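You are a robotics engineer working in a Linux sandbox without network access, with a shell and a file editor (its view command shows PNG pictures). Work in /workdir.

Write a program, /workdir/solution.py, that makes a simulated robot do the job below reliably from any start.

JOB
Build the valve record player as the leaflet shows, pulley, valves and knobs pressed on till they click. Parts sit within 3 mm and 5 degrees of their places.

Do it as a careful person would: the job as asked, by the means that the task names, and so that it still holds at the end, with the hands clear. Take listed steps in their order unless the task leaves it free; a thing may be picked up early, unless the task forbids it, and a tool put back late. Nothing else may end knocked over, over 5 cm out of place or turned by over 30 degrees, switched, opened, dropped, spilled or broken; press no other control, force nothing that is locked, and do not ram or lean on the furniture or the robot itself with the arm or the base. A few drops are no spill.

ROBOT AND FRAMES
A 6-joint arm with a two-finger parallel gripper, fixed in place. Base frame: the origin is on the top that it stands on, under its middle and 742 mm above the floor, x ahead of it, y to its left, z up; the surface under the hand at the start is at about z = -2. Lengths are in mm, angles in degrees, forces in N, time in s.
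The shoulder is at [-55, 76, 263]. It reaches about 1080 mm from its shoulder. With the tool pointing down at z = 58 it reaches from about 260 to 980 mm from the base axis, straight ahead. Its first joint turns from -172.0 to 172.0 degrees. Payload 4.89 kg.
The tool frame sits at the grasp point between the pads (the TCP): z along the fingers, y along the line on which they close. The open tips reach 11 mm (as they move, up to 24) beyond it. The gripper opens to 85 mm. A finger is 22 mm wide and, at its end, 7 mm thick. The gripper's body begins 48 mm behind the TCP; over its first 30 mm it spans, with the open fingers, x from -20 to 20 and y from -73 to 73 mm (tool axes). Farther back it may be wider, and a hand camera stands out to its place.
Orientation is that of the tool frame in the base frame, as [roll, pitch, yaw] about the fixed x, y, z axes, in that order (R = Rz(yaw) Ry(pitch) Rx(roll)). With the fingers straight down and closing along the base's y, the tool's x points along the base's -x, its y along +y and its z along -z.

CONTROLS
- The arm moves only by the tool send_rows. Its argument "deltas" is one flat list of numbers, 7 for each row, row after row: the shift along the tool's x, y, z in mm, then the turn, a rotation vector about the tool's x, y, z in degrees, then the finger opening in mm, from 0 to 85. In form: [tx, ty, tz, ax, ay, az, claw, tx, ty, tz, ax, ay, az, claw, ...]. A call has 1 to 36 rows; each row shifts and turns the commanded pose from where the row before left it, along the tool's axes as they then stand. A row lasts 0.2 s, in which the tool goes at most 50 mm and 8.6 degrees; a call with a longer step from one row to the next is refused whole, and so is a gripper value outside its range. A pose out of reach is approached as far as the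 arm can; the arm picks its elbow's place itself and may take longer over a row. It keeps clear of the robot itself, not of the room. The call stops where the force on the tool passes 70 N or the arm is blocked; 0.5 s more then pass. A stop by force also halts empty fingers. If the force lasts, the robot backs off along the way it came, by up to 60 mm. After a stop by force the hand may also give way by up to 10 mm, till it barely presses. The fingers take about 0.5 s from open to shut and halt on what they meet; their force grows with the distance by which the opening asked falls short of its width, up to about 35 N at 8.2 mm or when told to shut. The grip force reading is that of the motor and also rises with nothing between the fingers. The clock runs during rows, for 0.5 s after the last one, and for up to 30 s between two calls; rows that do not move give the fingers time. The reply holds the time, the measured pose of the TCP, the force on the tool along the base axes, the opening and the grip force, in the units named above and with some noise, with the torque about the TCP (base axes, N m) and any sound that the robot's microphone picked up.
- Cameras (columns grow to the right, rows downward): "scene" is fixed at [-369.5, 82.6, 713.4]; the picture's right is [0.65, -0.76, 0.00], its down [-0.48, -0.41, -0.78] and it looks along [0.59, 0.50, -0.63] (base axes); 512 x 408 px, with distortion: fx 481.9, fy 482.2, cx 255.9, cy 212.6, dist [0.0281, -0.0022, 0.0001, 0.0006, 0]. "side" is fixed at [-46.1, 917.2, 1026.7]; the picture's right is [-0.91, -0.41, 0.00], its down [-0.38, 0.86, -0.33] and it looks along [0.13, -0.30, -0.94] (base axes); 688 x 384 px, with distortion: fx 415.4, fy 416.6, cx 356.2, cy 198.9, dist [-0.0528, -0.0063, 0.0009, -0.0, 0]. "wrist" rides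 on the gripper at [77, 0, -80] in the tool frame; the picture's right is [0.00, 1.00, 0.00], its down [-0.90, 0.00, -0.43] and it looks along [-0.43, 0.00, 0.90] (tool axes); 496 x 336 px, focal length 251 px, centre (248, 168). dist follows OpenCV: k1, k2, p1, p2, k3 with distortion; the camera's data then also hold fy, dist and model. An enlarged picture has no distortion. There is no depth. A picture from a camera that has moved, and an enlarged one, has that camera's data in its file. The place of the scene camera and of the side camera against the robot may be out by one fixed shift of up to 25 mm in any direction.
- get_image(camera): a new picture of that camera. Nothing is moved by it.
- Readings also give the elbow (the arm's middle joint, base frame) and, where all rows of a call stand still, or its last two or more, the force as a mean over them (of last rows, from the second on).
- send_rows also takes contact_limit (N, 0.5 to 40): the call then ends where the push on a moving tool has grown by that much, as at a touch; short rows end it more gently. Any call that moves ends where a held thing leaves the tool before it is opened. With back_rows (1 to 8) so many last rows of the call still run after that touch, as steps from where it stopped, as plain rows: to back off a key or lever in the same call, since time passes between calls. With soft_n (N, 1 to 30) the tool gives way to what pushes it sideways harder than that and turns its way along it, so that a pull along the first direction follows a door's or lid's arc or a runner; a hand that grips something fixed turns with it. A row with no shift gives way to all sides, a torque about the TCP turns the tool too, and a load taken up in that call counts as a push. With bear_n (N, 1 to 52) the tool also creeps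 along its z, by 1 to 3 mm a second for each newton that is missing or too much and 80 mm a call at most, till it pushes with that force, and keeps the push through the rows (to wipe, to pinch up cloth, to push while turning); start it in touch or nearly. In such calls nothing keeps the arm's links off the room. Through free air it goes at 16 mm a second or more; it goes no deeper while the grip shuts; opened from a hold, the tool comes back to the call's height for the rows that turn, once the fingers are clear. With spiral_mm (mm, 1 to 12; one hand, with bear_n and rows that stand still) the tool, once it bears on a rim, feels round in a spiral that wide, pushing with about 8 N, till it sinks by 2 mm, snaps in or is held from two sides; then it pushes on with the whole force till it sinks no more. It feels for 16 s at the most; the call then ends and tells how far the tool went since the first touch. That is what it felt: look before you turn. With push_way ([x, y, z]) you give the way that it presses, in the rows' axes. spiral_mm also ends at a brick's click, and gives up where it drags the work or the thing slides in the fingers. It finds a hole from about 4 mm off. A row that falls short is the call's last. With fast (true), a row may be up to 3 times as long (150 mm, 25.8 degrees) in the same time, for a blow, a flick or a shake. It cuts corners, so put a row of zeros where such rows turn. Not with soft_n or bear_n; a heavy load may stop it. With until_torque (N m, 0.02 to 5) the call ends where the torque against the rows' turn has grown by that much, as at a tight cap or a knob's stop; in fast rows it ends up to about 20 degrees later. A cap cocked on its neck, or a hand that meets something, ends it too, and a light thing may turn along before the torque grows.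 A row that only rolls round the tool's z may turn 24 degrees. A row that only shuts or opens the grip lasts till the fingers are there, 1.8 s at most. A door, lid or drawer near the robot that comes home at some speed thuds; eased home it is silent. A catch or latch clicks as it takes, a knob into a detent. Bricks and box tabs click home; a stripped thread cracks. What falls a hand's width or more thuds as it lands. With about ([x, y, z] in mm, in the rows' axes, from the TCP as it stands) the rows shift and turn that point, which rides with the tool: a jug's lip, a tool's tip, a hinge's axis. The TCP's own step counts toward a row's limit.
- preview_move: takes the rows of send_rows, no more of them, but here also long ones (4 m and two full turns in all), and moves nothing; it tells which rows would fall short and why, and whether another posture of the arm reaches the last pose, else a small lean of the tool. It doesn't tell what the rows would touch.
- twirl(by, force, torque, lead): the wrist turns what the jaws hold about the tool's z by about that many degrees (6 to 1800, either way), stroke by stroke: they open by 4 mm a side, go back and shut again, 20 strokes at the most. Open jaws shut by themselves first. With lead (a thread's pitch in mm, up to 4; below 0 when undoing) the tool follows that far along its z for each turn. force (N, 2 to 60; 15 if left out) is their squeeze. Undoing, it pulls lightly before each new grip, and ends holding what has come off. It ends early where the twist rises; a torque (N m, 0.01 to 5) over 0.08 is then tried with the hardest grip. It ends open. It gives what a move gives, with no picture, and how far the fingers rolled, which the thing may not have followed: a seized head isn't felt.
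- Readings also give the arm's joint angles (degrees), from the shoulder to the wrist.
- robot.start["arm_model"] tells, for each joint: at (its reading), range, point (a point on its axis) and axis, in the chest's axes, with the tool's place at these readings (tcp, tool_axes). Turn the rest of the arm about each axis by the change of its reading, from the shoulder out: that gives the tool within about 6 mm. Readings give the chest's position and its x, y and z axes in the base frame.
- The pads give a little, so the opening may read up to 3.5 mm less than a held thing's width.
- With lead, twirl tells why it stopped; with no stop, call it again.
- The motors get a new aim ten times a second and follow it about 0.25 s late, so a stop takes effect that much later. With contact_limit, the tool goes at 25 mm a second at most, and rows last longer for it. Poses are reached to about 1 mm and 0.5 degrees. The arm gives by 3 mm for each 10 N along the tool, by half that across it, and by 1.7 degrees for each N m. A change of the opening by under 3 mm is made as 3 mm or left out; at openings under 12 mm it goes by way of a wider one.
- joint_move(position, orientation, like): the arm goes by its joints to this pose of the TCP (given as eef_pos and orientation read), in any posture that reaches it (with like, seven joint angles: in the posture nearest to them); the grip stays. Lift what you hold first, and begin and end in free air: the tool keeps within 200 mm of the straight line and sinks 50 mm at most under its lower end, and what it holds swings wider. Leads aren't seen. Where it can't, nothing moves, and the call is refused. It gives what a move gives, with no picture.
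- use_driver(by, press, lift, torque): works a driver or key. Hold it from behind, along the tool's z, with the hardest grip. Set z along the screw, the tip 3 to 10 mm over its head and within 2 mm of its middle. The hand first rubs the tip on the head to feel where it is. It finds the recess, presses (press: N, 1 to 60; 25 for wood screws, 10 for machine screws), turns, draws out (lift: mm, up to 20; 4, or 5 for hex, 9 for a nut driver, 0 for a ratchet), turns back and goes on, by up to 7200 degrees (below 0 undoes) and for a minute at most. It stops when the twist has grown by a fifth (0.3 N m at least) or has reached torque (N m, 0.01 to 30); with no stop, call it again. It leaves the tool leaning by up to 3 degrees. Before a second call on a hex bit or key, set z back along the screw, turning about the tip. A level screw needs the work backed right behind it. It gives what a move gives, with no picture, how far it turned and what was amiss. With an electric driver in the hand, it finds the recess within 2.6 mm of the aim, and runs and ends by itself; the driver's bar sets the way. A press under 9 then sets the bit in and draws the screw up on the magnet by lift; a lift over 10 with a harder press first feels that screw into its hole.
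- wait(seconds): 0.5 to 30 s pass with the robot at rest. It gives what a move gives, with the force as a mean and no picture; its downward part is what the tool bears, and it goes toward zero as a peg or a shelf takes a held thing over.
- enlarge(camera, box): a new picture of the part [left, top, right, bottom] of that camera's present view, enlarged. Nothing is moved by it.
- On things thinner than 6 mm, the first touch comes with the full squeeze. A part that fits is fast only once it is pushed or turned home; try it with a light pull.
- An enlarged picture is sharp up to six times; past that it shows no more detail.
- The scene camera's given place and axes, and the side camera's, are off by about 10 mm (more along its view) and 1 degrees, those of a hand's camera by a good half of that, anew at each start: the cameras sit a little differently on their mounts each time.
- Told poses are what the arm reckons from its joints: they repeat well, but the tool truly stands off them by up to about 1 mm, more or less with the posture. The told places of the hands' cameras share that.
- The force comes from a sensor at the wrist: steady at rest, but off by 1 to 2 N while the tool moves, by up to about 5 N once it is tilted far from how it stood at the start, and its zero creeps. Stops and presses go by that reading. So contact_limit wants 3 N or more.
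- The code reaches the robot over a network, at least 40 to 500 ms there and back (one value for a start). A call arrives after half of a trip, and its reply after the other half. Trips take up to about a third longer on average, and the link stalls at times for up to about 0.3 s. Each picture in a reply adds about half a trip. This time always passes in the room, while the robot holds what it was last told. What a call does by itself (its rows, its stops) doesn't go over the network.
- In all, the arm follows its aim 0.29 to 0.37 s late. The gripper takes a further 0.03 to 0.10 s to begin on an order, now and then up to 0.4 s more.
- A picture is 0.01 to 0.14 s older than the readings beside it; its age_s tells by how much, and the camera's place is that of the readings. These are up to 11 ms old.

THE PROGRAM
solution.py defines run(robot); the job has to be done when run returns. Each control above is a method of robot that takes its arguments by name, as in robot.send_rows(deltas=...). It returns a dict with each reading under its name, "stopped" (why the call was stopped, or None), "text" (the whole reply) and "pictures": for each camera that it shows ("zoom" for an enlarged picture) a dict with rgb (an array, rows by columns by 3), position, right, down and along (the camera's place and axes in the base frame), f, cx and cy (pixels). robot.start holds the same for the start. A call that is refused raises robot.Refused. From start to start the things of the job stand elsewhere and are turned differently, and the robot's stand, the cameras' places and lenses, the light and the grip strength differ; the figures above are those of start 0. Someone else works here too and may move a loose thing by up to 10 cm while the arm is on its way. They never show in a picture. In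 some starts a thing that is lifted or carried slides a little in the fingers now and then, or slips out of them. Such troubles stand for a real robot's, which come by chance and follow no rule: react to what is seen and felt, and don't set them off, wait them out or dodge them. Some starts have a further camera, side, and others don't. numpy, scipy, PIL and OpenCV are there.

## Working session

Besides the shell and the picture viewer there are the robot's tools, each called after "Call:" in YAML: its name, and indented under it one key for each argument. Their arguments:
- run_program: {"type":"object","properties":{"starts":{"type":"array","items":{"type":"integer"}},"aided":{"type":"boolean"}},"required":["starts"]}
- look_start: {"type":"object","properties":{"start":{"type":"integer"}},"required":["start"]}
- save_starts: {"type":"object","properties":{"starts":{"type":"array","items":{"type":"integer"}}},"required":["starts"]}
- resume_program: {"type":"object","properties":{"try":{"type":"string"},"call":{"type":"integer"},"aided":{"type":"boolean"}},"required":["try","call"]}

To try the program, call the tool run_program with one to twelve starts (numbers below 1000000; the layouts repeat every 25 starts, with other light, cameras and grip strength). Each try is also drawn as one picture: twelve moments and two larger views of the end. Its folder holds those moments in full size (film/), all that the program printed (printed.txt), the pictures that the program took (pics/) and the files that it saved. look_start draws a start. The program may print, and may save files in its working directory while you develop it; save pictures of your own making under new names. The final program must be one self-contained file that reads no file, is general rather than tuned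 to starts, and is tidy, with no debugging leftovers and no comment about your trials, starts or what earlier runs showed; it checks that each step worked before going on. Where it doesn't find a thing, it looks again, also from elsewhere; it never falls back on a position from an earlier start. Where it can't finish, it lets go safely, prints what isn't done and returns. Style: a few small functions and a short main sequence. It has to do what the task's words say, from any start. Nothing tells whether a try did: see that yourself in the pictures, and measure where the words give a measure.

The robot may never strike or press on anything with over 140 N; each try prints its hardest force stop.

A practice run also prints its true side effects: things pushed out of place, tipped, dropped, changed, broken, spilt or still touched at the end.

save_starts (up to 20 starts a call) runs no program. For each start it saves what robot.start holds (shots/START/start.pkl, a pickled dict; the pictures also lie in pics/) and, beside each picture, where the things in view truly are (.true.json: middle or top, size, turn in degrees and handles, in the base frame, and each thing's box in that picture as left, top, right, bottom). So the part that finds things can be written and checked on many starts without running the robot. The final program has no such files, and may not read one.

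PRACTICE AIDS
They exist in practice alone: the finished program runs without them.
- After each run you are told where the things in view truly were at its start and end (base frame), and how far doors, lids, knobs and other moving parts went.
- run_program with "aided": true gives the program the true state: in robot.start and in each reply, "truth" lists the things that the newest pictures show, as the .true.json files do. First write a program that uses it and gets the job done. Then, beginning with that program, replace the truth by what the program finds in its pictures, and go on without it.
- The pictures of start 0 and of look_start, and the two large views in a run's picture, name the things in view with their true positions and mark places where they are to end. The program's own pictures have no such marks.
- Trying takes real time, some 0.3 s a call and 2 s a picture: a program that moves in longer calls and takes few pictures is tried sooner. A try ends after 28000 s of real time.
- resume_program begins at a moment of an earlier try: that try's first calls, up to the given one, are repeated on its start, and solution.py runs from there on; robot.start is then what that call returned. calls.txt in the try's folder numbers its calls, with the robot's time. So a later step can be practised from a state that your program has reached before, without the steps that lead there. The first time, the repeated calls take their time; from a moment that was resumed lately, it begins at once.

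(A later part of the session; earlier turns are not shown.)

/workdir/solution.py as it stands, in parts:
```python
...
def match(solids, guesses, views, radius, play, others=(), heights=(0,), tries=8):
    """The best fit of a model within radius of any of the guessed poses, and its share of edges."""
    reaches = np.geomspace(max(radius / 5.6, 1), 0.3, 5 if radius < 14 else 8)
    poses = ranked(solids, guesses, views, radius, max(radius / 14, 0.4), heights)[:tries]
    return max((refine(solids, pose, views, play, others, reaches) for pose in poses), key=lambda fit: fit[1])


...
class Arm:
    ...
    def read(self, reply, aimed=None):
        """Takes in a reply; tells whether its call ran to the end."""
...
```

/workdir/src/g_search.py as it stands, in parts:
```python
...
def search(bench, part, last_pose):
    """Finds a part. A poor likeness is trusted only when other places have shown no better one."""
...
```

```bash
cd /workdir && cat > aimstat.py <<'E'
import glob,re,numpy as np,sys
np.set_printoptions(precision=2,suppress=True,linewidth=200)
def vec(s): return np.array(s.split(),float)
rows=[]
for f in sorted(glob.glob('runs/*/log.txt')):
    if int(f[5:8])<int(sys.argv[1]) or '0.5 * miss' not in open(f[:-7]+'solution.py').read(): continue
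    L=open(f).read().split('\n')
    for i,l in enumerate(L):
        if re.match(r'\s*[\d.]+\s+aim',l) and 'entered' in L[i+2] and 'spiral 0' in L[i+2]:
            j=i-1; P=[]
            while re.match(r'\s*[\d.]+\s+\. ',L[j]): P.insert(0,vec(re.findall(r'\[(.*?)\]',L[j])[0])); j-=1
            name=L[j].split('held')[-1].split(' real')[0]
            goal=P[-1]+vec(re.findall(r'\[(.*?)\]',l)[0])
            a,F=map(vec,re.findall(r'\[(.*?)\]',L[i+1])[:2])
            rows.append((f[5:-8],name,[np.linalg.norm((p-goal)[:2]) for p in P],np.linalg.norm((a-goal)[:2]),F,float(L[i+2].split()[2])))
print(len(rows))
for n in range(1,5):
    R=[r for r in rows if len(r[2])==n]
    if R: print(n,len(R),'first',np.percentile([r[2][0] for r in R],[50,90,100]),'last',np.percentile([r[2][-1] for r in R],[50,90,100]),'after',np.percentile([r[3] for r in R],[50,90,100]),'blocked',sum(0<r[4][2]>5 for r in R))
for r in rows:
    if r[4][2]>5 or r[2][-1]>.7: print(r[0],r[1],np.array(r[2]),round(r[3],2),r[4],r[5])
E
python3 aimstat.py 20
```

```text
1214
1 731 first [0.25 0.38 0.4 ] last [0.25 0.38 0.4 ] after [0.3  0.52 0.93] blocked 204
2 101 first [0.46 0.59 0.83] last [0.33 0.39 0.4 ] after [0.33 0.6  0.99] blocked 23
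3 26 first [0.48 0.69 0.82] last [0.35 0.4  0.4 ] after [0.36 0.8  1.05] blocked 9
4 356 first [0.52 0.68 0.92] last [0.58 0.88 1.41] after [0.47 0.77 1.14] blocked 106
020_start20  radio valve 0.54 [0.55 0.55 0.8  0.9 ] 0.33 [1.  0.2 8.6] 3.1
020_start20  radio valve 0.54 [0.31] 0.81 [-1.   0.2  8.9] 3.2
020_start20  radio valve 0.51 [0.55 0.56 0.66 0.58] 0.77 [-4.1 -0.4 16.3] 0.8
020_start20  control knob 0.76 [0.55 0.55 1.02 0.68] 0.46 [-1.9 -1.6 11.6] 1.8
020_start9  motor pulley 0.67 [0.11] 0.51 [-1.9 -1.8  9.4] 1.6
020_start9  spindle hub 0.67 [0.56 0.46 0.46 1.19] 0.85 [-0.8  0.5 -0.8] 6.19
020_start9  idler wheel 0.8 [0.4] 0.5 [-2.2 -4.  11.8] 0.91
020_start9  radio valve 0.58 [0.15] 0.46 [-2.8 -2.2 15. ] 0.1
020_start9  radio valve 0.55 [0.37] 0.43 [-2.2 -3.3 15.5] 0.3
020_start9  radio valve 0.63 [0.62 0.65 0.79 0.79] 0.47 [-3.4 -3.1 15.1] 0.2
020_start9  radio valve 0.47 [0.34] 0.29 [1.3 0.  8.3] 3.63
020_start9  control knob 0.69 [0.28] 0.4 [-0.9 -2.  10.1] 2.21
020_start9  control knob 0.7 [0.5  0.5  1.11 0.22] 0.44 [-2.1 -3.  14.8] 1.01
020_start9  record weight 0.89 [0.63 0.53 0.53 0.85] 0.57 [-0.5 -0.4 -2.8] 6.82
021_start10  idler wheel 0.78 [0.62 0.57 0.57 0.85] 0.66 [-0.9 -2.6  7. ] 1.11
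021_start10  radio valve 0.73 [0.14] 0.34 [-1.8 -1.7  8.2] 2.4
021_start10  radio valve 0.72 [0.23] 0.41 [-1.7 -0.7  8.2] 2.3
021_start10  radio valve 0.72 [0.47 0.43 0.43 0.81] 0.62 [-1.8 -3.1 12.1] 0.1
021_start12  idler wheel 0.81 [0.46 0.46 0.69 0.75] 0.45 [-1.4 -3.1 11. ] 1.31
021_start12  radio valve 0.59 [0.21] 0.26 [-2.9 -0.7  6. ] 2.5
021_start12  radio valve 0.67 [0.74 1.   0.66 0.65] 0.87 [-2.6 -2.5 13.2] 0.4
021_start12  radio valve 0.67 [0.49 0.51 0.47 0.39] 0.3 [-3.7 -3.8 15.8] -0.0
021_start13  radio valve 0.42 [0.03] 0.25 [-4.5  0.6 12.9] 0.1
021_start13  radio valve 0.53 [0.38] 0.54 [-3.8  0.9 13.1] 0.5
021_start13  radio valve 0.54 [0.47 0.5  0.73 0.73] 0.28 [-5.   1.2 15.2] -0.06
021_start15  motor pulley 0.7 [0.37] 0.48 [-0.8 -2.3  8.4] 1.5
021_start15  idler wheel 0.87 [0.17] 0.36 [-1.1 -2.1  9. ] 1.71
021_start15  radio valve 0.57 [0.25] 0.65 [-1.6 -1.2  9.4] 3.2
021_start15  radio valve 0.56 [0.27] 0.4 [-2.3 -2.3 14.9] 0.39
021_start15  radio valve 0.64 [0.2] 0.4 [-2.4 -3.7 17.2] 0.1
021_start15  arm pillar 0.81 [0.4  0.45 0.87 1.1 ] 0.28 [0.4 0.  0.4] 5.78
021_start16  radio valve 0.62 [0.43 0.33] 0.52 [-2.3 -1.5  9. ] 2.19
021_start16  radio valve 0.59 [0.44 0.44 0.52 0.52] 0.7 [-2.2 -0.7  7.3] 2.9
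021_start16  radio valve 0.6 [0.24] 0.6 [-3.4 -3.2 13.2] 0.7
021_start16  control knob 0.77 [0.75 0.48 0.48 0.91] 0.71 [-2.1 -2.8 10.9] 1.9
021_start16  control knob 0.81 [0.43 0.49 0.42 0.51] 0.62 [-1.6 -1.8  8.1] 2.0
021_start17  drive motor 0.83 [0.66 0.68 0.59 0.83] 0.54 [0.3 0.5 2.2] 5.21
021_start17  spindle hub 0.59 [0.26] 0.82 [-1.  -3.2 13. ] -0.29
021_start17  radio valve 0.6 [0.55 0.67 1.08 0.29] 0.16 [-2.4 -3.2 12.4] 0.5
021_start17  radio valve 0.59 [0.35] 0.11 [-1.8 -1.5  9.1] 1.9
021_start17  radio valve 0.61 [0.22] 0.11 [-2.9 -4.  15.6] -0.1
021_start17  record weight 0.86 [0.69 0.72 0.89 0.78] 0.38 [ 0.1  0.8 -0.7] 5.6
021_start21  radio valve 0.59 [0.42 0.42 0.44 0.37] 0.57 [-0.6 -4.  12.4] 0.61
021_start21  radio valve 0.65 [0.25] 0.24 [-0.8 -3.9 12.8] 0.1
021_start21  radio valve 0.59 [0.39] 0.45 [-0.5 -4.  13.4] 0.8
021_start21  arm rest 0.59 [0.35] 0.52 [ 1.2 -3.4 10.5] 1.3
021_start3  spindle hub 0.72 [0.55 0.71 0.91 0.74] 0.43 [-0.9 -0.8 -1.1] 6.1
021_start3  radio valve 0.63 [0.39] 0.3 [-3.5 -2.7 11.5] 0.8
021_start3  radio valve 0.63 [0.87 0.76 0.77 0.94] 0.68 [-2.5 -2.8 10.8] 0.77
021_start3  radio valve 0.58 [0.63 0.57 0.57 0.63] 0.75 [-3.  -3.  11.9] 0.8
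025_start1  motor pulley 0.65 [0.26] 0.46 [-1.2  0.9  6.1] 2.2
025_start1  spindle hub 0.73 [0.7  0.81 0.81 0.82] 0.18 [ 0.1  1.  -0.8] 5.21
025_start1  radio valve 0.7 [0.15] 0.41 [-1.   0.1  6.8] 3.01
025_start1  radio valve 0.65 [0.69 0.57 0.57 1.08] 0.77 [-4.9 -0.5 14.7] -0.1
025_start1  radio valve 0.66 [0.32] 0.42 [-1.8 -0.9  5.6] 3.79
025_start1  radio valve 0.58 [0.51 0.53 0.62 0.44] 0.49 [-1.3 -0.4  8. ] 2.47
025_start1  radio valve 0.85 [0.34] 0.34 [-5.2 -0.4 22.6] -2.13
025_start1  control knob 0.81 [0.34] 0.4 [-3.  -0.1  9.6] 1.51
025_start1  tone arm 0.78 [0.48 0.48 0.85 0.88] 0.5 [-0.1  0.1  0.2] 5.8
025_start11  radio valve 0.64 [0.6  0.5  0.43 0.4 ] 0.16 [-2.1  0.5  8.7] 2.3
025_start11  radio valve 0.7 [0.53 0.57 0.49 0.96] 0.59 [-3.3 -0.8 13. ] 0.4
025_start11  radio valve 0.65 [0.28] 0.54 [-4.1 -1.8 13.1] 0.3
025_start14  motor pulley 0.72 [0.47 0.47 0.47 1.14] 0.83 [-1.1 -2.5  9.5] 0.6
025_start14  radio valve 0.6 [0.11] 0.19 [-2.5 -2.8 12.9] 0.1
025_start14  radio valve 0.55 [0.09] 0.38 [-2.5 -3.  13.7] 0.9
025_start14  radio valve 0.55 [0.17] 0.26 [-1.9 -3.3 13.7] 0.3
025_start14  control knob 0.74 [0.29] 0.35 [-1.3 -2.4 11.1] 1.7
025_start14  arm pillar 0.71 [0.49 0.36] 0.37 [-2.  -2.3 10.1] 1.21
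025_start15  drive motor 0.8 [0.57 0.51 0.62 0.75] 0.63 [ 0.  -0.2  1.3] 5.0
025_start15  motor pulley 0.69 [0.18] 0.61 [-0.6 -2.2  7.9] 1.2
025_start15  idler wheel 0.85 [0.27] 0.32 [-0.7 -2.9  9.3] 1.42
025_start15  radio valve 0.59 [0.25] 0.36 [-2.7 -1.1 14.1] 0.4
025_start15  radio valve 0.68 [0.46 0.19] 0.52 [-1.1 -0.9  8.5] 2.1
025_start15  radio valve 0.63 [0.53 0.92 0.59 0.74] 0.89 [-1.8 -2.8 14.8] 0.7
025_start18  main bearing 0.72 [0.47 0.54 0.86 0.72] 0.5 [ 0.5  0.2 -0.6] 5.9
025_start18  radio valve 0.66 [0.18] 0.37 [-3.5 -3.2 15. ] 0.1
025_start18  radio valve 0.69 [0.42 0.43 0.54 0.54] 0.3 [-2.5 -2.5 13.2] 0.8
025_start18  radio valve 0.67 [0.53 0.5  1.26 0.15] 0.46 [-2.3 -3.1 13.3] 0.8
025_start19  radio valve 0.67 [0.32] 0.11 [-3.4  0.5 13.3] 0.3
025_start19  radio valve 0.63 [0.11] 0.2 [-2.9  0.2  8.5] 2.7
025_start19  radio valve 0.67 [0.04] 0.3 [-2.8  0.8  8.5] 3.2
025_start4  motor pulley 0.77 [0.33] 0.29 [-0.3 -2.8  7.8] 1.3
025_start4  idler wheel 0.84 [0.05] 0.21 [-1.1 -2.9  8.6] 1.12
025_start4  radio valve 0.65 [0.37] 0.2 [-2.2 -2.3 10.8] 1.0
025_start4  radio valve 0.61 [0.59 0.85 0.93 0.65] 1.03 [-2.7 -4.2 16.3] -0.1
025_start4  radio valve 0.65 [0.32] 0.34 [-1.4 -2.9 11.7] 1.6
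025_start4  control knob 0.78 [0.38] 0.22 [-1.3 -2.9 10.8] 1.8
025_start4  control knob 0.78 [0.58 0.86 0.71 0.79] 0.29 [-2.  -3.1 11.3] 1.71
025_start4  counterweight 0.83 [0.75 0.63 0.63 0.98] 0.58 [-0.5 -0.7  0.3] 5.51
025_start6  radio valve 0.6 [0.77 0.62 0.62 0.78] 0.27 [-2.5 -2.6 12.6] 0.3
025_start6  radio valve 0.61 [0.42 0.57 0.28] 0.78 [-2.  -3.6 13.1] 0.4
025_start6  radio valve 0.68 [0.39] 0.56 [-1.8 -1.1  8.2] 2.8
025_start6  arm pillar 0.78 [0.63 0.69 0.95 0.85] 0.57 [ 0.9  0.1 -0.2] 5.41
025_start7  main bearing 0.84 [0.67 0.77 0.84 0.79] 0.35 [-0.1  0.7 -0.1] 5.6
025_start7  idler wheel 0.87 [0.04] 0.56 [-2.3 -1.1  8.9] 1.51
025_start7  radio valve 0.7 [0.51 0.67 0.67 0.86] 0.49 [-1.9  1.4  8.3] 2.9
025_start7  radio valve 0.7 [0.51 0.51 0.84 0.6 ] 0.21 [-4.1  0.5 14.7] 0.8
025_start7  radio valve 0.6 [0.26] 0.26 [-4.1 -0.3 14. ] 0.1
025_start7  arm rest 0.64 [0.53 0.57 0.43 0.74] 0.52 [-0.1  0.5  0.5] 5.6
025_start8  motor pulley 0.65 [0.46 0.46 0.89 0.89] 0.53 [-3.3 -1.8 11.1] 1.07
026_start0  platter 0.58 [0.47 0.44 0.51 0.82] 0.59 [-0.3  0.4 -2.8] 5.51
026_start0  radio valve 0.72 [0.34] 0.13 [-0.8  0.2  8. ] 2.4
026_start0  radio valve 0.74 [0.42 0.33] 0.6 [-1.2 -1.1  8.1] 2.01
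026_start0  radio valve 0.72 [0.34] 0.11 [-1.7 -1.2 11. ] 1.1
026_start0  counterweight 0.84 [0.49 0.49 0.52 1.41] 0.71 [-0.1  1.4  1. ] 4.81
026_start1  radio valve 0.6 [0.16] 0.3 [-3.3  0.5 10.1] 1.2
026_start1  radio valve 0.77 [0.16] 0.46 [-3.8  0.3 10.4] 0.9
026_start1  radio valve 0.62 [0.19] 0.22 [-2.1 -0.8  8.2] 1.6
026_start1  arm rest 0.66 [0.59 0.59 0.99 0.99] 0.89 [0.8 0.5 0. ] 4.71
026_start12  idler wheel 0.88 [0.47 0.47 0.81 0.81] 0.37 [0.5 3.  0.9] 4.4
026_start12  radio valve 0.66 [0.29] 0.39 [-0.8 -1.   6.7] 2.3
026_start12  radio valve 0.68 [0.4  0.4  0.64 0.48] 0.24 [-2.6 -1.9 11.2] 0.8
026_start12  radio valve 0.73 [0.28] 0.39 [-1.2 -1.1  6.1] 2.4
026_start12  control knob 0.81 [0.5  0.69 0.59 0.96] 0.71 [-0.4 -1.6  8.1] 2.1
026_start12  arm pillar 0.8 [0.4  0.4  1.03 0.6 ] 0.2 [-1.3 -2.   8.6] 1.5
026_start2  radio valve 0.68 [0.39] 0.44 [-0.5 -1.4  9.3] 1.4
026_start2  radio valve 0.75 [0.22] 0.22 [-2.3 -0.8 10.3] 0.7
026_start2  radio valve 0.69 [0.46 0.6  0.87 0.6 ] 0.45 [-0.7 -0.7  6. ] 2.4
026_start2  control knob 0.75 [0.66 0.52 0.62 0.62] 0.82 [-1.5 -1.1  7.3] 1.9
026_start21  radio valve 0.66 [0.27] 0.36 [ 0.8 -1.8  7.1] 2.2
026_start21  radio valve 0.7 [0.28] 0.17 [ 0.9 -2.8  7.6] 2.3
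026_start21  radio valve 0.73 [0.24] 0.18 [ 0.4 -3.   8.2] 2.3
026_start22  motor pulley 0.77 [0.23] 0.48 [-1.  -1.2  6.2] 2.1
026_start22  radio valve 0.71 [0.19] 0.28 [-1.9 -2.3 10.6] 1.1
026_start22  radio valve 0.75 [0.35] 0.29 [-2. -2. 11.] 0.8
026_start22  radio valve 0.77 [0.4  0.44 0.74 0.74] 0.31 [-2.2 -2.  11.3] 1.1
026_start23  drive motor 0.84 [0.55 0.76 0.76 0.79] 0.69 [-1.8  0.2  0.7] 4.81
026_start23  motor pulley 0.65 [0.45 0.45 0.82 0.72] 0.58 [-2.1  0.6  5.5] 1.6
026_start23  radio valve 0.75 [0.49 0.67 0.67 0.59] 0.5 [-3.9  0.5 11.2] 0.7
026_start23  radio valve 0.75 [0.51 0.29] 0.06 [-3.7  0.9 11.1] 1.1
026_start23  radio valve 0.79 [0.5  0.44 0.57 0.39] 0.08 [-2.5  1.6  7.1] 2.3
026_start24  motor pulley 0.75 [0.53 0.21] 0.41 [-1.9 -2.6  8.7] 1.01
026_start24  radio valve 0.57 [0.2] 0.44 [-0.9 -0.6  6.2] 2.4
026_start24  radio valve 0.61 [0.23] 0.59 [-1.  -0.8  6.1] 2.3
026_start24  radio valve 0.65 [0.07] 0.42 [-1.2 -0.4  6.6] 2.3
026_start24  arm rest 0.64 [0.51 0.42 0.7  0.7 ] 0.63 [0.1 0.3 0.3] 4.8
026_start3  motor pulley 0.83 [0.42 0.71 0.44 0.44] 0.41 [-2.1 -3.   8.5] -0.3
026_start3  radio valve 0.69 [0.19] 0.48 [-2.7 -2.9  9.8] 0.7
026_start3  radio valve 0.63 [0.43 0.8  0.96 0.85] 0.34 [-0.9 -0.4  4.6] 2.51
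026_start3  radio valve 0.67 [0.2] 0.63 [-1.5 -1.1  5.6] 2.7
026_start5  main bearing 0.75 [0.46 0.46 0.63 0.83] 0.61 [ 0.9  0.  -0.8] 5.0
026_start5  motor pulley 0.72 [0.35] 0.4 [-0.2 -2.5  8.2] 1.4
026_start5  idler wheel 0.81 [0.54 0.63 0.63 0.45] 0.45 [-1.1 -2.2  7.6] 0.51
026_start5  platter 0.66 [0.66 0.66 0.77 0.77] 0.63 [ 0.   0.  -2.6] 5.03
026_start5  radio valve 0.72 [0.16] 0.38 [-2.2 -2.5 10. ] 0.7
026_start5  radio valve 0.72 [0.57 0.75 0.43 0.43] 0.49 [-1.  -0.7  6.2] 2.3
026_start5  radio valve 0.69 [0.16] 0.3 [-1.5 -1.9 11.1] 0.9
026_start5  control knob 0.8 [0.68 0.83 0.69 0.81] 0.81 [-1.6 -0.6  6.5] 2.31
026_start5  control knob 0.8 [0.6  0.43 0.43 0.44] 0.06 [-1.7 -2.3 11. ] 0.91
026_start8  motor pulley 0.75 [0.22] 0.3 [-3.1 -1.5 11.1] -0.32
026_start8  radio valve 0.47 [0.19] 0.55 [-1.2 -1.3  6.1] 2.3
026_start8  radio valve 0.55 [0.25] 0.79 [-2.5 -0.5  6.9] 1.8
026_start8  radio valve 0.59 [0.61 0.39] 0.03 [-0.7 -0.1  6.9] 2.4
026_start8  control knob 0.73 [0.31] 0.19 [-2.1 -1.3  7.9] 2.3
026_start9  motor pulley 0.72 [0.33] 0.41 [-1.1 -2.   9.2] -0.54
026_start9  radio valve 0.65 [0.5  0.5  1.11 0.14] 0.32 [-1.5 -0.9  6.8] 2.0
026_start9  radio valve 0.77 [0.02] 0.08 [-1.1  0.   7. ] 2.5
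026_start9  radio valve 0.72 [0.1] 0.12 [-1.2 -0.6  7.1] 2.5
026_start9  record weight 0.88 [0.68 0.66 0.66 0.79] 0.47 [-0.2  1.4 -3.1] 5.2
027_start29  drive motor 0.8 [0.45 0.42 0.42 0.95] 0.28 [ 3.7 -0.8  2.6] 4.2
027_start29  motor pulley 0.8 [0.25] 0.51 [ 0.8 -1.6  7.3] 1.94
027_start29  radio valve 0.71 [0.52 0.29] 0.6 [-1.  -2.2 11.5] 1.0
027_start29  radio valve 0.71 [0.25] 0.07 [-1.  -3.1 11.3] 1.3
027_start29  radio valve 0.72 [0.58 0.71 0.54 0.54] 0.06 [ 0.7 -0.7  7.9] 2.4
027_start29  arm rest 0.57 [0.47 0.47 0.83 0.83] 0.42 [1.6 0.3 1.1] 5.5
027_start31  main bearing 0.66 [0.6  0.45 0.75 0.7 ] 0.58 [ 0.5 -0.4 -0.9] 5.1
027_start31  spindle hub 0.74 [0.65 0.58 0.58 0.78] 0.79 [ 0.1 -0.1  0.2] 4.91
027_start31  radio valve 0.69 [0.14] 0.34 [-1.9 -2.5 11.2] 0.4
027_start31  radio valve 0.63 [0.22] 0.42 [-1.2 -0.9  7.4] 2.4
027_start31  radio valve 0.62 [0.42 0.42 0.72 0.72] 0.53 [-2.1 -2.4 11.7] 1.0
027_start31  control knob 0.76 [0.59 0.74 0.74 0.96] 0.98 [-1.5 -1.9  9.2] 2.0
027_start31  control knob 0.81 [0.46 0.31] 0.79 [-1.3 -2.3  8.7] 1.7
027_start31  arm rest 0.57 [0.48 0.55 0.92 0.33] 0.32 [-1.2 -2.1  7.8] 1.7
027_start32  spindle hub 0.77 [0.68 0.8  0.8  1.01] 0.57 [ 0.3  0.5 -0.2] 4.61
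027_start32  idler wheel 0.85 [0.38] 0.16 [-2.5 -2.   8.8] 1.41
027_start32  platter 0.84 [0.51 0.57 0.84 0.84] 0.63 [ 0.9 -0.2 -2.9] 5.45
027_start32  radio valve 0.7 [0.3] 0.47 [-2.6  0.  10.8] 0.7
027_start32  radio valve 0.78 [0.16] 0.46 [-3.  -0.2 10.7] 1.11
027_start32  radio valve 0.76 [0.24] 0.37 [-1.9 -0.2  6.7] 2.1
027_start32  arm rest 0.55 [0.31] 0.67 [-2.1 -0.9  8. ] 1.7
027_start35  main bearing 0.87 [0.6  0.69 0.59 0.91] 0.73 [ 0.1 -1.5 -0.5] 5.14
027_start35  idler wheel 0.82 [0.51 0.41 0.81 0.51] 0.09 [-1.  -1.6  8.2] 1.31
027_start35  platter 0.83 [0.6  0.66 0.46 0.82] 0.21 [ 0.1  0.9 -2.6] 5.34
027_start35  radio valve 0.71 [0.28] 0.31 [-1.1 -0.7  7.2] 2.0
027_start35  radio valve 0.62 [0.26] 0.41 [-1.7 -1.7 10.9] 1.21
027_start35  radio valve 0.66 [0.46 0.34] 0.21 [-2.  -2.5 11.4] 1.3
027_start36  motor pulley 0.73 [0.57 0.64 1.12 0.79] 0.88 [-1.8 -0.3  8. ] 1.41
027_start36  radio valve 0.69 [0.19] 0.28 [-2.6  0.1 10.7] 1.0
027_start36  radio valve 0.66 [0.42 0.32] 0.15 [-3.1  0.4 11.6] 0.3
027_start36  radio valve 0.75 [0.46 0.35] 0.34 [-3.2  0.6 10.8] 0.8
027_start38  drive motor 0.81 [0.76 0.91 0.77 0.77] 0.62 [0.3 0.2 1.5] 4.0
027_start38  main bearing 0.93 [0.48 0.48 0.48 1.23] 1.14 [ 1.1  3.1 -1. ] 4.98
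027_start38  motor pulley 0.78 [0.46 0.46 0.89 0.52] 0.3 [-1.4 -0.7  5.7] 1.51
027_start38  idler wheel 0.89 [0.27] 0.57 [-1.8 -0.8  5.7] 1.51
027_start38  radio valve 0.68 [0.2] 0.22 [-2.5 -0.1  9.7] 0.6
027_start38  radio valve 0.77 [0.52 0.72 0.55 0.46] 0.38 [-2.7 -0.3  9.8] 0.8
027_start38  radio valve 0.78 [0.2] 0.19 [-1.9  0.1 10.2] 0.9
027_start39  drive motor 0.74 [0.41 0.41 0.41 1.09] 0.7 [ 0.7 -0.1  0.7] 4.31
027_start39  radio valve 0.59 [0.4  0.52 0.72 0.72] 0.54 [1.2 0.7 4.8] 3.15
027_start39  radio valve 0.59 [0.09] 0.57 [-1.1 -2.8  9.9] 1.1
027_start39  radio valve 0.58 [0.43 0.43 0.54 0.54] 0.64 [-1.7 -2.  10. ] 0.6
027_start39  control knob 0.68 [0.41 0.39] 0.21 [-2.2 -4.1  8.5] 2.1
027_start40  radio valve 0.75 [0.66 0.53 0.4 ] 0.28 [-0.7 -0.4  6.6] 2.5
027_start40  radio valve 0.69 [0.83 0.37] 0.33 [-1.2  0.   6.5] 2.3
027_start40  radio valve 0.75 [0.07] 0.24 [-2.9 -1.8 11.2] 1.0
027_start40  control knob 0.81 [0.49 0.49 0.75 0.75] 0.14 [-0.8  0.4 -0.1] 5.2
027_start41  spindle hub 0.49 [0.49 0.49 0.53 0.75] 0.32 [-1.2  0.5 -1.1] 4.8
027_start41  radio valve 0.61 [0.22] 0.6 [-2.  -0.7  7.5] 2.2
027_start41  radio valve 0.62 [0.23] 0.33 [-1.1 -0.3  9.2] 1.2
027_start41  radio valve 0.6 [0.29] 0.37 [-1.9 -2.  10.5] 1.2
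027_start41  control knob 0.77 [0.59 0.47 0.77 0.8 ] 0.47 [-0.4 -0.6  4.8] 3.1
027_start42  main bearing 0.72 [0.45 0.44 0.44 0.97] 0.12 [ 0.1  0.1 -0.5] 5.0
027_start42  motor pulley 0.78 [0.35] 0.07 [-1.  -1.9  6.1] 1.91
027_start42  radio valve 0.69 [0.32] 0.62 [-1.5 -2.8 10. ] 0.9
027_start42  radio valve 0.65 [0.52 0.44 0.45 0.45] 0.53 [-0.9 -1.6  7.8] 1.9
027_start42  radio valve 0.71 [0.68 0.75 0.49 0.49] 0.6 [-0.6 -1.9  7.1] 2.0
027_start42  control knob 0.79 [0.2] 0.2 [-0.8 -2.2  7.7] 1.8
027_start44  drive motor 0.75 [0.48 0.54 0.66 1.05] 0.45 [ 1.3 -2.8  1.1] 4.49
027_start44  radio valve 0.72 [0.33] 0.57 [-2.7 -0.5 11.4] 1.1
027_start44  radio valve 0.72 [0.55 0.55 0.85 0.21] 0.3 [-1.2 -0.3  7.3] 2.1
027_start44  radio valve 0.75 [0.52 0.52 0.67 0.85] 0.2 [-0.6 -1.2  8. ] 2.5
027_start45  radio valve 0.72 [0.25] 0.4 [-2.   0.   6.9] 2.09
027_start45  radio valve 0.76 [0.4  0.36] 0.34 [-2.8 -0.1 10.6] 0.9
027_start45  radio valve 0.75 [0.32] 0.1 [-3.2 -0.2 11. ] 1.1
027_start45  control knob 0.81 [0.51 0.57 0.55 0.64] 0.66 [-1.7 -0.4  5.8] 2.2
032_start25  motor pulley 0.9 [0.62 0.69 0.62 0.64] 1.01 [-0.5 -2.2  6.5] 1.51
032_start25  platter 0.54 [0.68 0.7  0.63 1.27] 0.87 [ 0.4  0.4 -2.9] 4.56
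032_start25  radio valve 0.7 [0.21] 0.66 [-2.4 -2.3 11.7] 1.1
032_start25  radio valve 0.7 [0.1] 0.39 [-0.8 -1.2  8.4] 2.1
032_start25  radio valve 0.71 [0.24] 0.16 [-1.6 -1.8 11.1] 1.1
032_start25  control knob 0.78 [0.42 0.68 0.64 0.64] 0.66 [-1.2 -2.2  9.3] 2.21
032_start25  control knob 0.75 [0.22] 0.38 [-1.5 -2.9 11.4] 1.31
032_start26  radio valve 0.71 [0.19] 0.38 [-3.1  0.2  9.6] 1.0
032_start26  radio valve 0.72 [0.56 0.57 0.48 0.57] 0.42 [-2.8  0.1  7.3] 1.2
032_start26  radio valve 0.69 [0.51 0.49 0.85 0.85] 0.29 [-1.7  0.6  5.3] 2.2
032_start27  motor pulley 0.89 [0.43 0.49 0.55 0.8 ] 0.88 [ 0.   0.4 -0.6] 4.4
032_start27  idler wheel 0.88 [0.33] 0.39 [-2.7 -1.   8.1] 1.22
032_start27  radio valve 0.71 [0.36] 0.37 [-2.8  0.4 10.3] 0.7
032_start27  radio valve 0.76 [0.62 0.62 0.62 0.49] 0.3 [-1.6 -0.1  7.9] 1.9
032_start27  radio valve 0.8 [0.35] 0.17 [-2.3 -0.1 10.3] 1.19
032_start27  arm pillar 0.84 [0.44 0.5  0.5  0.71] 0.65 [ 0.7 -0.3 -0.9] 5.3
032_start28  drive motor 0.84 [0.54 0.63 0.85 0.91] 0.32 [ 0.6 -0.7  1.9] 4.41
032_start28  idler wheel 0.85 [0.68 0.68 0.67 0.76] 0.98 [-1.8 -2.4  7.9] 0.41
032_start28  radio valve 0.74 [0.16] 0.42 [-3.1 -2.4 10.6] 0.6
032_start28  radio valve 0.69 [0.34] 0.43 [-2.  -2.7 10.5] 0.4
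032_start28  radio valve 0.7 [0.16] 0.48 [-1.1 -2.9 11. ] 1.2
032_start28  control knob 0.8 [0.49 0.49 0.97 0.46] 0.15 [-1.3 -2.7 10.6] 1.2
032_start30  platter 0.83 [0.6  0.51 0.46 0.88] 0.79 [ 0.2 -0.6 -3.5] 4.92
032_start30  radio valve 0.65 [0.11] 0.32 [-1.3 -2.4 10.3] 1.4
032_start30  radio valve 0.73 [0.35] 0.42 [-2.1 -2.2 10.4] 0.9
032_start30  radio valve 0.72 [0.41 0.56 0.37] 0.76 [-0.3 -1.   6.7] 2.4
032_start33  idler wheel 0.82 [0.25] 0.24 [-2.8 -1.1  8.7] 0.91
032_start33  radio valve 0.55 [0.34] 0.22 [-3.  -0.4 10.6] 0.7
032_start33  radio valve 0.58 [0.44 0.62 0.37] 0.54 [-3.1 -0.4 13.5] 0.1
032_start33  radio valve 0.64 [0.27] 0.27 [-2.9 -0.9 11.1] 0.7
032_start33  control knob 0.76 [0.35] 0.57 [-3.3 -1.9 14.3] 0.4
032_start33  arm rest 0.49 [0.2] 0.15 [-1.3 -1.2 10.8] 1.23
032_start34  main bearing 0.87 [0.4  0.52 0.84 0.82] 0.5 [ 0.1 -1.4  0. ] 5.52
032_start34  platter 0.89 [0.51 0.48 0.83 0.74] 0.82 [ 0.  -0.2 -4. ] 4.92
032_start34  radio valve 0.72 [0.6  0.73 0.64 0.74] 0.59 [-1.1 -1.4  7.3] 2.5
032_start34  radio valve 0.74 [0.32] 0.64 [-2.  -2.8 10.1] 0.8
032_start34  radio valve 0.79 [0.01] 0.31 [-1.7 -2.9 10.7] 0.8
032_start34  control knob 0.8 [0.59 0.59 0.61 0.61] 0.49 [-0.5 -2.1  7.3] 2.11
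032_start37  drive motor 0.85 [0.55 0.7  0.55 0.82] 0.62 [-0.2  0.9 -1.1] 4.9
032_start37  spindle hub 0.66 [0.49 0.48 0.48 1.12] 0.56 [0.1 0.2 1. ] 5.06
032_start37  platter 0.87 [0.52 0.49 0.76 0.76] 0.63 [ 0.2  0.5 -3.2] 5.04
032_start37  radio valve 0.71 [0.7  0.58 0.5  0.47] 0.6 [-1.4 -1.4  8. ] 1.0
032_start37  radio valve 0.63 [0.4] 0.52 [-0.8 -1.   6.2] 2.2
032_start37  radio valve 0.72 [0.23] 0.77 [-0.8 -0.1  6. ] 2.7
032_start43  idler wheel 0.84 [0.2] 0.48 [-0.1 -1.3  5.9] 1.9
032_start43  radio valve 0.68 [0.54 0.83 0.54 0.48] 0.55 [-2.2 -2.6 10.6] 0.9
032_start43  radio valve 0.76 [0.09] 0.23 [-0.8 -0.6  6.3] 2.4
032_start43  radio valve 0.75 [0.43 0.55 0.48 0.61] 0.56 [-2.3 -2.4 10.9] 0.6
032_start43  arm rest 0.65 [0.44 0.45 0.97 0.74] 0.04 [ 0.4 -0.3  0.9] 5.3
032_start43  tone arm 0.7 [0.52 0.66 0.69 1.12] 0.65 [-0.4 -0.3  0.6] 5.1
032_start46  radio valve 0.75 [0.53 0.53 0.61 0.61] 0.23 [-0.5 -1.2  7.7] 2.3
032_start46  radio valve 0.73 [0.29] 0.5 [-1.1 -1.5  7.8] 2.2
032_start46  radio valve 0.72 [0.59 0.52 1.12 0.36] 0.18 [-0.8 -0.9  8.2] 2.5
032_start46  control knob 0.77 [0.25] 0.24 [-0.8 -2.8  8.1] 2.21
032_start46  tone arm 0.79 [0.44 0.44 0.76 0.73] 0.62 [-0.2 -0.4  0.7] 4.6
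032_start47  idler wheel 0.83 [0.43 0.43 0.35] 0.81 [-0.8 -2.7  6.2] 2.01
032_start47  radio valve 0.6 [0.29] 0.03 [-0.1 -0.7  5.5] 2.5
032_start47  radio valve 0.68 [0.41 0.32] 0.18 [-0.4 -1.   9.8] 0.9
032_start47  radio valve 0.7 [0.57 0.17] 0.55 [-1.6 -1.   7.6] 2.6
032_start48  radio valve 0.74 [0.12] 0.38 [-3.6  1.6 10.5] 1.0
032_start48  radio valve 0.69 [0.09] 0.58 [-3.2  0.9 11.1] 1.3
032_start48  radio valve 0.75 [0.35] 0.47 [-3.   0.7 11. ] 0.7
032_start48  tone arm 0.62 [0.41 0.41 0.41 1.09] 0.62 [-0.4  0.3 -0.1] 5.1
034_start0  platter 0.8 [0.5  0.5  0.73 0.74] 0.47 [ 0.1  0.6 -2.2] 4.72
034_start0  radio valve 0.67 [0.27] 0.32 [-0.8 -0.3  7.3] 2.8
034_start0  radio valve 0.72 [0.62 0.68 0.69 0.48] 0.78 [-2.  -1.7 11.8] 0.9
034_start0  radio valve 0.75 [0.38] 0.46 [-2.  -1.5 12. ] 0.9
034_start0  control knob 0.79 [0.26] 0.38 [-1.1 -1.2  8.8] 2.5
034_start1  drive motor 0.84 [0.54 0.59 0.9  0.9 ] 0.4 [ 0.4  0.  -0.7] 5.29
034_start1  radio valve 0.69 [0.24] 0.43 [-2.1 -0.6  6.3] 2.2
034_start1  radio valve 0.74 [0.35] 0.47 [-2.8  2.8 10.2] 1.0
034_start1  radio valve 0.72 [0.18] 0.26 [-3.3  0.2 11. ] 1.2
034_start10  radio valve 0.75 [0.37] 0.28 [-1.  -0.9  7.1] 1.9
034_start10  radio valve 0.64 [0.33] 0.19 [-2.7  0.6  9.5] -0.04
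034_start10  radio valve 0.74 [0.43 0.31] 0.2 [-1.  -1.   7.1] 2.4
034_start11  radio valve 0.69 [0.2] 0.04 [-2.2 -0.2 11.1] 1.1
034_start11  radio valve 0.7 [0.36] 0.48 [-2.7 -1.  11. ] 1.3
034_start11  radio valve 0.71 [0.22] 0.53 [-3.8 -2.  10.8] 1.2
034_start11  control knob 0.78 [0.58 0.5  0.5  0.59] 0.36 [-1.7 -2.3  8.8] 2.2
034_start11  record weight 0.86 [0.53 0.53 0.82 0.79] 1.07 [ 0.6 -1.1 -1.8] 4.6
034_start16  radio valve 0.69 [0.16] 0.38 [-2.7 -1.9 10.6] 1.1
034_start16  radio valve 0.72 [0.12] 0.39 [-2.4 -2.2 10.4] 1.1
034_start16  radio valve 0.69 [0.36] 0.47 [-0.6 -0.8  6. ] 2.6
034_start16  control knob 0.81 [0.21] 0.32 [-1.6 -2.2  8.2] 2.3
034_start16  control knob 0.81 [0.32] 0.1 [-0.8 -1.7  7.5] 2.2
034_start16  arm pillar 0.84 [0.47 0.47 0.7  0.7 ] 0.35 [ 1.7  0.4 -0.2] 4.49
034_start16  tone arm 0.74 [0.29] 0.51 [-1.  -1.7 13.6] -1.08
034_start2  motor pulley 0.83 [0.2] 0.1 [-1.9 -0.9  6.6] 1.81
034_start22  idler wheel 0.87 [0.51 0.68 0.55 0.82] 0.28 [0.8 1.1 0.8] 4.51
034_start22  radio valve 0.61 [0.39] 0.4 [-2.5 -1.9 10.4] 0.5
034_start22  radio valve 0.73 [0.17] 0.48 [-2.7 -2.1 10.8] 1.0
034_start22  radio valve 0.7 [0.32] 0.57 [-2.5 -2.8 11. ] 1.1
034_start23  motor pulley 0.8 [0.55 0.53 0.96 0.49] 0.49 [-3.   0.2  8. ] 1.21
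034_start23  radio valve 0.7 [0.32] 0.32 [-3.5  1.2 10.5] 0.5
034_start23  radio valve 0.8 [0.33] 0.46 [-3.1  0.1 11.7] 0.8
034_start23  radio valve 0.78 [0.21] 0.43 [-3.   0.4  7.7] 2.1
034_start4  drive motor 0.83 [0.47 0.47 0.47 1.2 ] 0.29 [ 1.8 -0.8  0.7] 4.61
034_start6  idler wheel 0.87 [0.5  0.73 0.5  0.36] 0.51 [-0.1 -2.7  5.8] 1.4
034_start6  radio valve 0.74 [0.28] 0.16 [-1.8 -2.1 10.5] 1.1
034_start6  radio valve 0.72 [0.1] 0.29 [-1.1 -2.5 10.7] 0.6
034_start6  radio valve 0.72 [0.37] 0.19 [-1.2 -2.3 11.8] 0.9
034_start7  radio valve 0.71 [0.26] 0.48 [-0.6  0.7  6.6] 2.29
034_start7  radio valve 0.69 [0.08] 0.36 [-2.9 -0.5 11.5] 1.0
034_start7  radio valve 0.74 [0.54 0.43 0.79 0.18] 0.37 [-0.6 -0.2  6.4] 2.2
035_start0  radio valve 0.62 [0.5  0.52 0.46 0.66] 0.81 [-1.1 -1.2 10.2] 1.4
035_start0  drive motor 0.59 [0.19] 0.86 [1.1 2.9 5.8] 2.57
035_start11  arm rest 0.48 [0.56 0.63 1.07 0.18] 0.82 [-1.7 -0.1 13.3] -0.53
035_start2  control knob 0.77 [0.5  0.43 0.43 1.36] 0.38 [ 0.1 -0.5  1.4] 5.31
035_start22  radio valve 0.51 [0.36] 0.64 [-2.9 -2.2 12.7] 0.41
035_start22  drive motor 0.78 [0.18] 0.36 [-1.5 -3.2  7.7] 0.69
035_start22  drive motor 0.73 [0.68 0.85 0.69 0.74] 0.62 [-1.4 -2.7  8.1] 0.41
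035_start22  drive motor 0.72 [0.61 0.71 0.71 0.9 ] 0.93 [-1.5 -2.3  8.5] 1.2
035_start22  drive motor 0.81 [0.2] 0.2 [-1.8 -3.   9. ] 0.9
035_start22  drive motor 0.84 [0.6  0.62 0.4 ] 0.26 [-1.4 -2.2  8.4] 0.9
035_start22  drive motor 0.83 [0.1] 0.26 [-1.4 -2.6  8.6] 0.49
035_start4  control knob 0.78 [0.53 0.51 0.87 0.73] 0.08 [-0.8  0.9  0. ] 4.95
035_start4  radio valve 0.67 [0.16] 0.11 [-0.1 -2.3 11.8] 1.3
035_start7  radio valve 0.68 [0.23] 0.71 [-2.   0.6  7.9] 1.84
036_start12  drive motor 0.82 [0.72 0.63 0.63 0.81] 0.27 [-0.1 -0.2  0.9] 4.51
036_start12  radio valve 0.73 [0.75 0.61 0.61 0.43] 0.11 [-2.1 -1.6 10.9] 1.1
036_start12  radio valve 0.69 [0.15] 0.34 [-2.3 -2.  11.4] 1.1
036_start12  radio valve 0.69 [0.5  0.58 0.86 0.39] 0.29 [-2.2 -2.7 10.9] 0.9
036_start12  control knob 0.8 [0.29] 0.37 [-0.7 -2.7  9.5] 2.4
036_start12  arm pillar 0.79 [0.49 0.49 0.49 1.27] 0.29 [-0.2  1.2  0.9] 5.01
036_start12  record weight 0.91 [0.42 0.42 0.65 0.75] 0.36 [-0.4  0.1 -1.9] 5.21
036_start13  radio valve 0.58 [0.5  0.58 0.37] 0.36 [-0.9  0.8  6.6] 2.1
036_start13  radio valve 0.58 [0.14] 0.3 [-3.2  1.2 11.2] 1.06
036_start13  radio valve 0.63 [0.28] 0.22 [-1.9  0.2  6.3] 2.4
036_start13  arm rest 0.6 [0.58 0.55 0.47 0.47] 0.96 [-3.8 -0.3 13.3] 0.18
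036_start15  radio valve 0.61 [0.39] 0.22 [-0.9 -1.   8.3] 2.4
036_start15  radio valve 0.62 [0.56 0.75 0.43 0.68] 0.46 [-3.  -2.  13.7] 1.0
036_start15  radio valve 0.66 [0.15] 0.51 [-0.7 -0.7  6.9] 2.5
036_start15  control knob 0.79 [0.19] 0.31 [-0.8 -2.2  9. ] 2.4
036_start15  control knob 0.79 [0.64 0.76 0.6  0.71] 0.26 [-0.4 -0.4  0.8] 4.8
036_start17  radio valve 0.6 [0.24] 0.29 [-1.9 -2.6 10.4] 0.7
036_start17  radio valve 0.66 [0.53 0.44 0.86 0.49] 0.15 [-1.3 -1.4  7.6] 2.1
036_start17  radio valve 0.68 [0.08] 0.28 [-1.8 -2.5 11.3] 0.9
036_start18  motor pulley 0.86 [0.33] 0.34 [ 0.  -1.2  5.4] 2.2
036_start18  radio valve 0.74 [0.49 0.42 0.86 0.39] 0.47 [-0.5 -0.9  7.3] 2.4
036_start18  radio valve 0.74 [0.3] 0.5 [-2.3 -2.5 10.8] 0.79
036_start18  radio valve 0.69 [0.72 0.8  0.61 0.64] 0.87 [-2.5 -2.6 10.6] 1.0
036_start18  control knob 0.8 [0.51 0.46 0.53 0.53] 0.41 [-1.6 -1.7  8.7] 2.01
036_start19  radio valve 0.61 [0.73 0.8  0.64 0.72] 0.47 [-2.2 -1.8  9.8] 0.83
036_start19  radio valve 0.71 [0.67 0.81 0.49 0.79] 0.03 [-2.   0.5  9.8] 1.0
036_start19  radio valve 0.69 [0.5  0.68 0.53 0.53] 0.64 [-1.7 -1.5  6.4] 2.7
036_start19  arm pillar 0.75 [0.49 0.53 0.74 0.86] 0.35 [ 1.2 -0.2 -0.5] 5.6
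036_start3  radio valve 0.7 [0.29] 0.47 [-2.9 -2.4  9.7] 1.0
036_start3  radio valve 0.65 [0.35] 0.38 [-2.4 -2.6 10.1] 1.21
036_start3  radio valve 0.74 [0.51 0.35] 0.99 [-1.  -1.9 17.5] -1.39
036_start3  control knob 0.78 [0.4] 0.58 [-1.1 -1.9  7.9] 2.1
036_start5  motor pulley 0.9 [0.14] 0.24 [ 0.  -2.5  6.9] 1.51
036_start5  platter 0.84 [0.43 0.43 0.43 0.75] 0.99 [-0.4 -0.1 -3.1] 4.95
036_start5  radio valve 0.7 [0.69 0.93 0.95 0.38] 0.52 [-2.4 -2.7 12.4] 0.3
036_start5  radio valve 0.69 [0.09] 0.23 [-1.7 -2.8 11. ] 0.5
036_start8  radio valve 0.48 [0.54 0.43 0.46 0.46] 0.34 [-1.6 -1.8  7.5] 2.1
036_start8  radio valve 0.56 [0.6  0.44 0.34] 0.61 [-1.4 -0.7  5.9] 2.3
036_start8  radio valve 0.55 [0.11] 0.24 [-0.5 -2.8  8.6] 0.83
036_start8  control knob 0.74 [0.72 0.53 0.86 0.87] 0.39 [ 2.7 -1.7  1.4] 4.9
036_start9  drive motor 0.82 [0.69 0.44 0.99 1.07] 0.47 [-3.   0.1  4.1] 4.87
036_start9  spindle hub 0.67 [0.4 0.4 0.4 0.7] 0.84 [-0.2  1.2 -0.4] 4.45
036_start9  platter 0.84 [0.41 0.45 0.46 0.97] 0.76 [-0.9  0.8 -3.7] 4.24
036_start9  radio valve 0.75 [0.38] 0.22 [-2.4 -1.1  9.8] 1.0
036_start9  radio valve 0.72 [0.45 0.39] 0.31 [-1.4 -0.6 10.1] 1.1
036_start9  radio valve 0.75 [0.5 0.3] 0.5 [0.1 0.3 5.7] 2.4
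036_start9  control knob 0.8 [0.55 0.58 0.58 0.89] 0.57 [0.  0.2 5. ] 2.51
036_start9  counterweight 0.78 [0.65 0.81 0.79 0.91] 0.9 [2.8 1.4 1.8] 3.61
038_start29  radio valve 0.7 [0.36] 0.69 [ 0.4 -2.9 10.2] 0.6
038_start29  radio valve 0.71 [0.75 0.78 0.4 ] 0.18 [-0.6 -2.6 11.3] 0.2
038_start29  radio valve 0.71 [0.34] 0.26 [-1.2 -3.3 14.5] 0.1
038_start29  radio valve 0.62 [0.49 0.18] 0.52 [-0.6 -1.5 12. ] 1.12
038_start29  control knob 0.79 [0.22] 0.37 [ 0.6 -2.7 10.6] 1.7
038_start30  radio valve 0.66 [0.26] 0.14 [-3.1 -3.4 13.1] 0.0
038_start30  radio valve 0.68 [0.63 0.54 0.78 0.54] 0.33 [-2.4 -3.7 12.9] 0.6
038_start30  radio valve 0.68 [0.64 0.37] 0.58 [-1.8 -3.9 13.2] 0.1
038_start30  control knob 0.74 [0.29] 0.41 [-0.4 -2.4  8.2] 1.49
038_start45  radio valve 0.69 [0.36] 0.41 [-3.6 -0.5 13.1] -0.1
038_start45  radio valve 0.75 [0.23] 0.25 [-3.  -0.9 13.2] 0.0
038_start45  radio valve 0.73 [0.59 0.52 0.52 0.69] 0.11 [-3.3 -1.2 12.8] 0.3
038_start45  control knob 0.79 [0.22] 0.84 [-1.8 -0.9  9.9] 1.2
038_start7  radio valve 0.65 [0.4  0.4  0.94 0.49] 0.11 [-2.5  0.  10.6] 0.6
038_start7  radio valve 0.76 [0.47 0.41 0.53 0.59] 0.97 [-0.6 -0.2  6.6] 2.2
038_start7  radio valve 0.75 [0.69 0.91 0.6  0.79] 0.71 [-3.2 -1.  10.6] 0.2
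038_start7  control knob 0.75 [0.57 0.62 0.55 0.44] 0.55 [-2.  -0.3  8.9] 1.9
039_start29  radio valve 0.62 [0.42 0.48 0.55 0.48] 0.68 [-1.8 -3.5 13.1] 0.1
039_start29  radio valve 0.68 [0.38] 0.83 [-0.4 -0.6  7.7] 2.6
039_start29  radio valve 0.7 [0.4  0.4  0.94 0.34] 0.39 [ 0.4 -0.9  8.5] 2.8
039_start30  radio valve 0.63 [0.18] 0.1 [-1.9 -2.5 10.8] 0.8
039_start30  radio valve 0.64 [0.33] 0.32 [-1.6 -2.4 10.4] 1.0
039_start30  radio valve 0.68 [0.62 0.5  0.43 0.45] 0.59 [-2.  -0.6  7.3] 2.5
039_start7  radio valve 0.74 [0.18] 0.13 [-2.3 -0.3 10.9] 0.3
039_start7  radio valve 0.75 [0.32] 0.32 [-2.5 -0.6 10.8] 0.7
039_start7  radio valve 0.65 [0.02] 0.39 [-2.6 -0.2 11.2] 1.3
```

```bash
cd /workdir && cat > t.py <<'E'
import glob,re,numpy as np,sys,collections
np.set_printoptions(precision=1,suppress=True,linewidth=200)
def vec(s): return np.array(s.split(),float)
R=collections.defaultdict(list)
for f in sorted(glob.glob('runs/*/log.txt')):
    if int(f[5:8])<26: continue
    depth=0
    for l in open(f):
        if ' plan ' in l:
            m=re.search(r'short (\d+).*depth ([\d.]+)',l); short,depth=(float(m[1]),float(m[2])) if m else (0,0)
        if ' held ' in l and 'view' in l: name=l.split('held ')[-1].rsplit(' ',3)[0]
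        if '  entered' in l: e=float(l.split()[2]); F=vec(re.findall(r'\[(.*?)\]',l)[0])[2]; sp=int(l.split()[-1])
        if '   left [' in l and depth:
            a,G=map(vec,re.findall(r'\[(.*?)\]',l)[:2]); R[name].append((e,F,sp,a[2]-short,G[2],f[5:-8]))
for n,r in R.items():
    A=np.array([x[:5] for x in r]); B=A[A[:,2]==0]; C=A[A[:,2]>0]
    print(n,len(A),len(B),'| e',np.percentile(B[:,0],[0,5,50]),'F',np.percentile(B[:,1],[50,95,100]),'| spiral e',np.percentile(C[:,0],[0,50,100]) if len(C) else '','| left',np.percentile(A[:,3],[50,95,100]),'F',np.percentile(A[:,4],[50,95,100]))
    if n not in('radio valve','control knob','motor pulley'):
        for x in r:
            if x[3]>1.5 or x[4]>8 or (x[2]==0 and x[0]<3.3): print('     ',np.array(x[:5]),x[5])
E
python3 t.py | head -50
```

```text
drive motor 70 64 | e [2.6 3.9 4.4] F [0.9 2.2 5.8] | spiral e [20.5 24.6 24.9] | left [0.3 1.2 1.8] F [2.2 3.8 4. ]
      [3.9 0.9 0.  1.8 3.2] 026_start24
      [4.1 1.1 0.  1.7 3.6] 027_start32
      [4.  1.5 0.  1.6 4. ] 027_start38
      [2.6 5.8 0.  0.  2.8] 035_start0
main bearing 58 58 | e [4.4 4.6 5. ] F [-0.4  0.5  1.2] | spiral e  | left [-0.4  0.2  0.6] F [0.2 1.8 2.6]
motor pulley 58 44 | e [2.1 4.4 5. ] F [0.1 1.2 6.2] | spiral e [ 8.4  9.7 11.4] | left [1.  2.  2.2] F [3.4 5.2 6.2]
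spindle hub 56 56 | e [4.5 4.6 5. ] F [-0.1  1.2  2.9] | spiral e  | left [-0.3  0.4  4. ] F [0.7 3.6 9.7]
      [ 5.1 -0.3  0.   4.   9.7] 036_start17
idler wheel 56 47 | e [2.  4.3 4.9] F [0.3 1.1 6.2] | spiral e [11.8 12.1 12.7] | left [-0.4  0.2  1.1] F [1.  3.  3.9]
      [ 2.   6.2  0.  -0.6 -0.1] 032_start47
      [2.4 4.3 0.  1.1 2.5] 034_start16
platter 56 56 | e [4.2 4.5 5.1] F [-3.1 -2.2 -1.3] | spiral e  | left [-0.5 -0.2  0.7] F [-2.3 -0.7  0.4]
radio valve 191 66 | e [2.  2.  2.4] F [6.9 8.2 8.5] | spiral e [2.2 4.1 7.5] | left [3.6 3.9 5.9] F [12.  13.1 16.8]
control knob 113 101 | e [2.  2.2 4.9] F [0.6 8.7 9.5] | spiral e [10.7 11.  12.4] | left [0.8 7.9 9.7] F [ 4.7 21.9 25.4]
arm rest 51 46 | e [2.9 4.3 4.9] F [0.3 1.4 4.2] | spiral e [17.8 18.7 20.5] | left [-0.3  0.1  0.4] F [0.7 2.5 4.7]
      [ 2.9  4.2  0.  -0.2  0.3] 032_start34
arm pillar 51 50 | e [4.4 4.6 5. ] F [-0.3  0.8  1.1] | spiral e [20.5 20.5 20.5] | left [-0.4 -0.1  0. ] F [0.6 2.  2.4]
tone arm 50 49 | e [4.3 4.5 5. ] F [0.1 1.  2.3] | spiral e [17.3 17.3 17.3] | left [-0.3  0.3  0.8] F [ 0.8  3.  10. ]
      [17.3  7.2  3.  -0.4 10. ] 034_start16
counterweight 50 50 | e [2.9 3.4 4.9] F [0.  3.7 4.7] | spiral e  | left [-0.1  0.1  0.4] F [1.6 3.2 3.6]
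      [ 2.9  4.7  0.  -0.   2.4] 027_start29
      [ 3.2  2.9  0.  -0.1  0.4] 034_start1
record weight 47 47 | e [4.6 4.6 5. ] F [-2.  -1.1 -0.8] | spiral e  | left [-0.8 -0.4 -0.2] F [-1.9 -1.1 -0.8]
```

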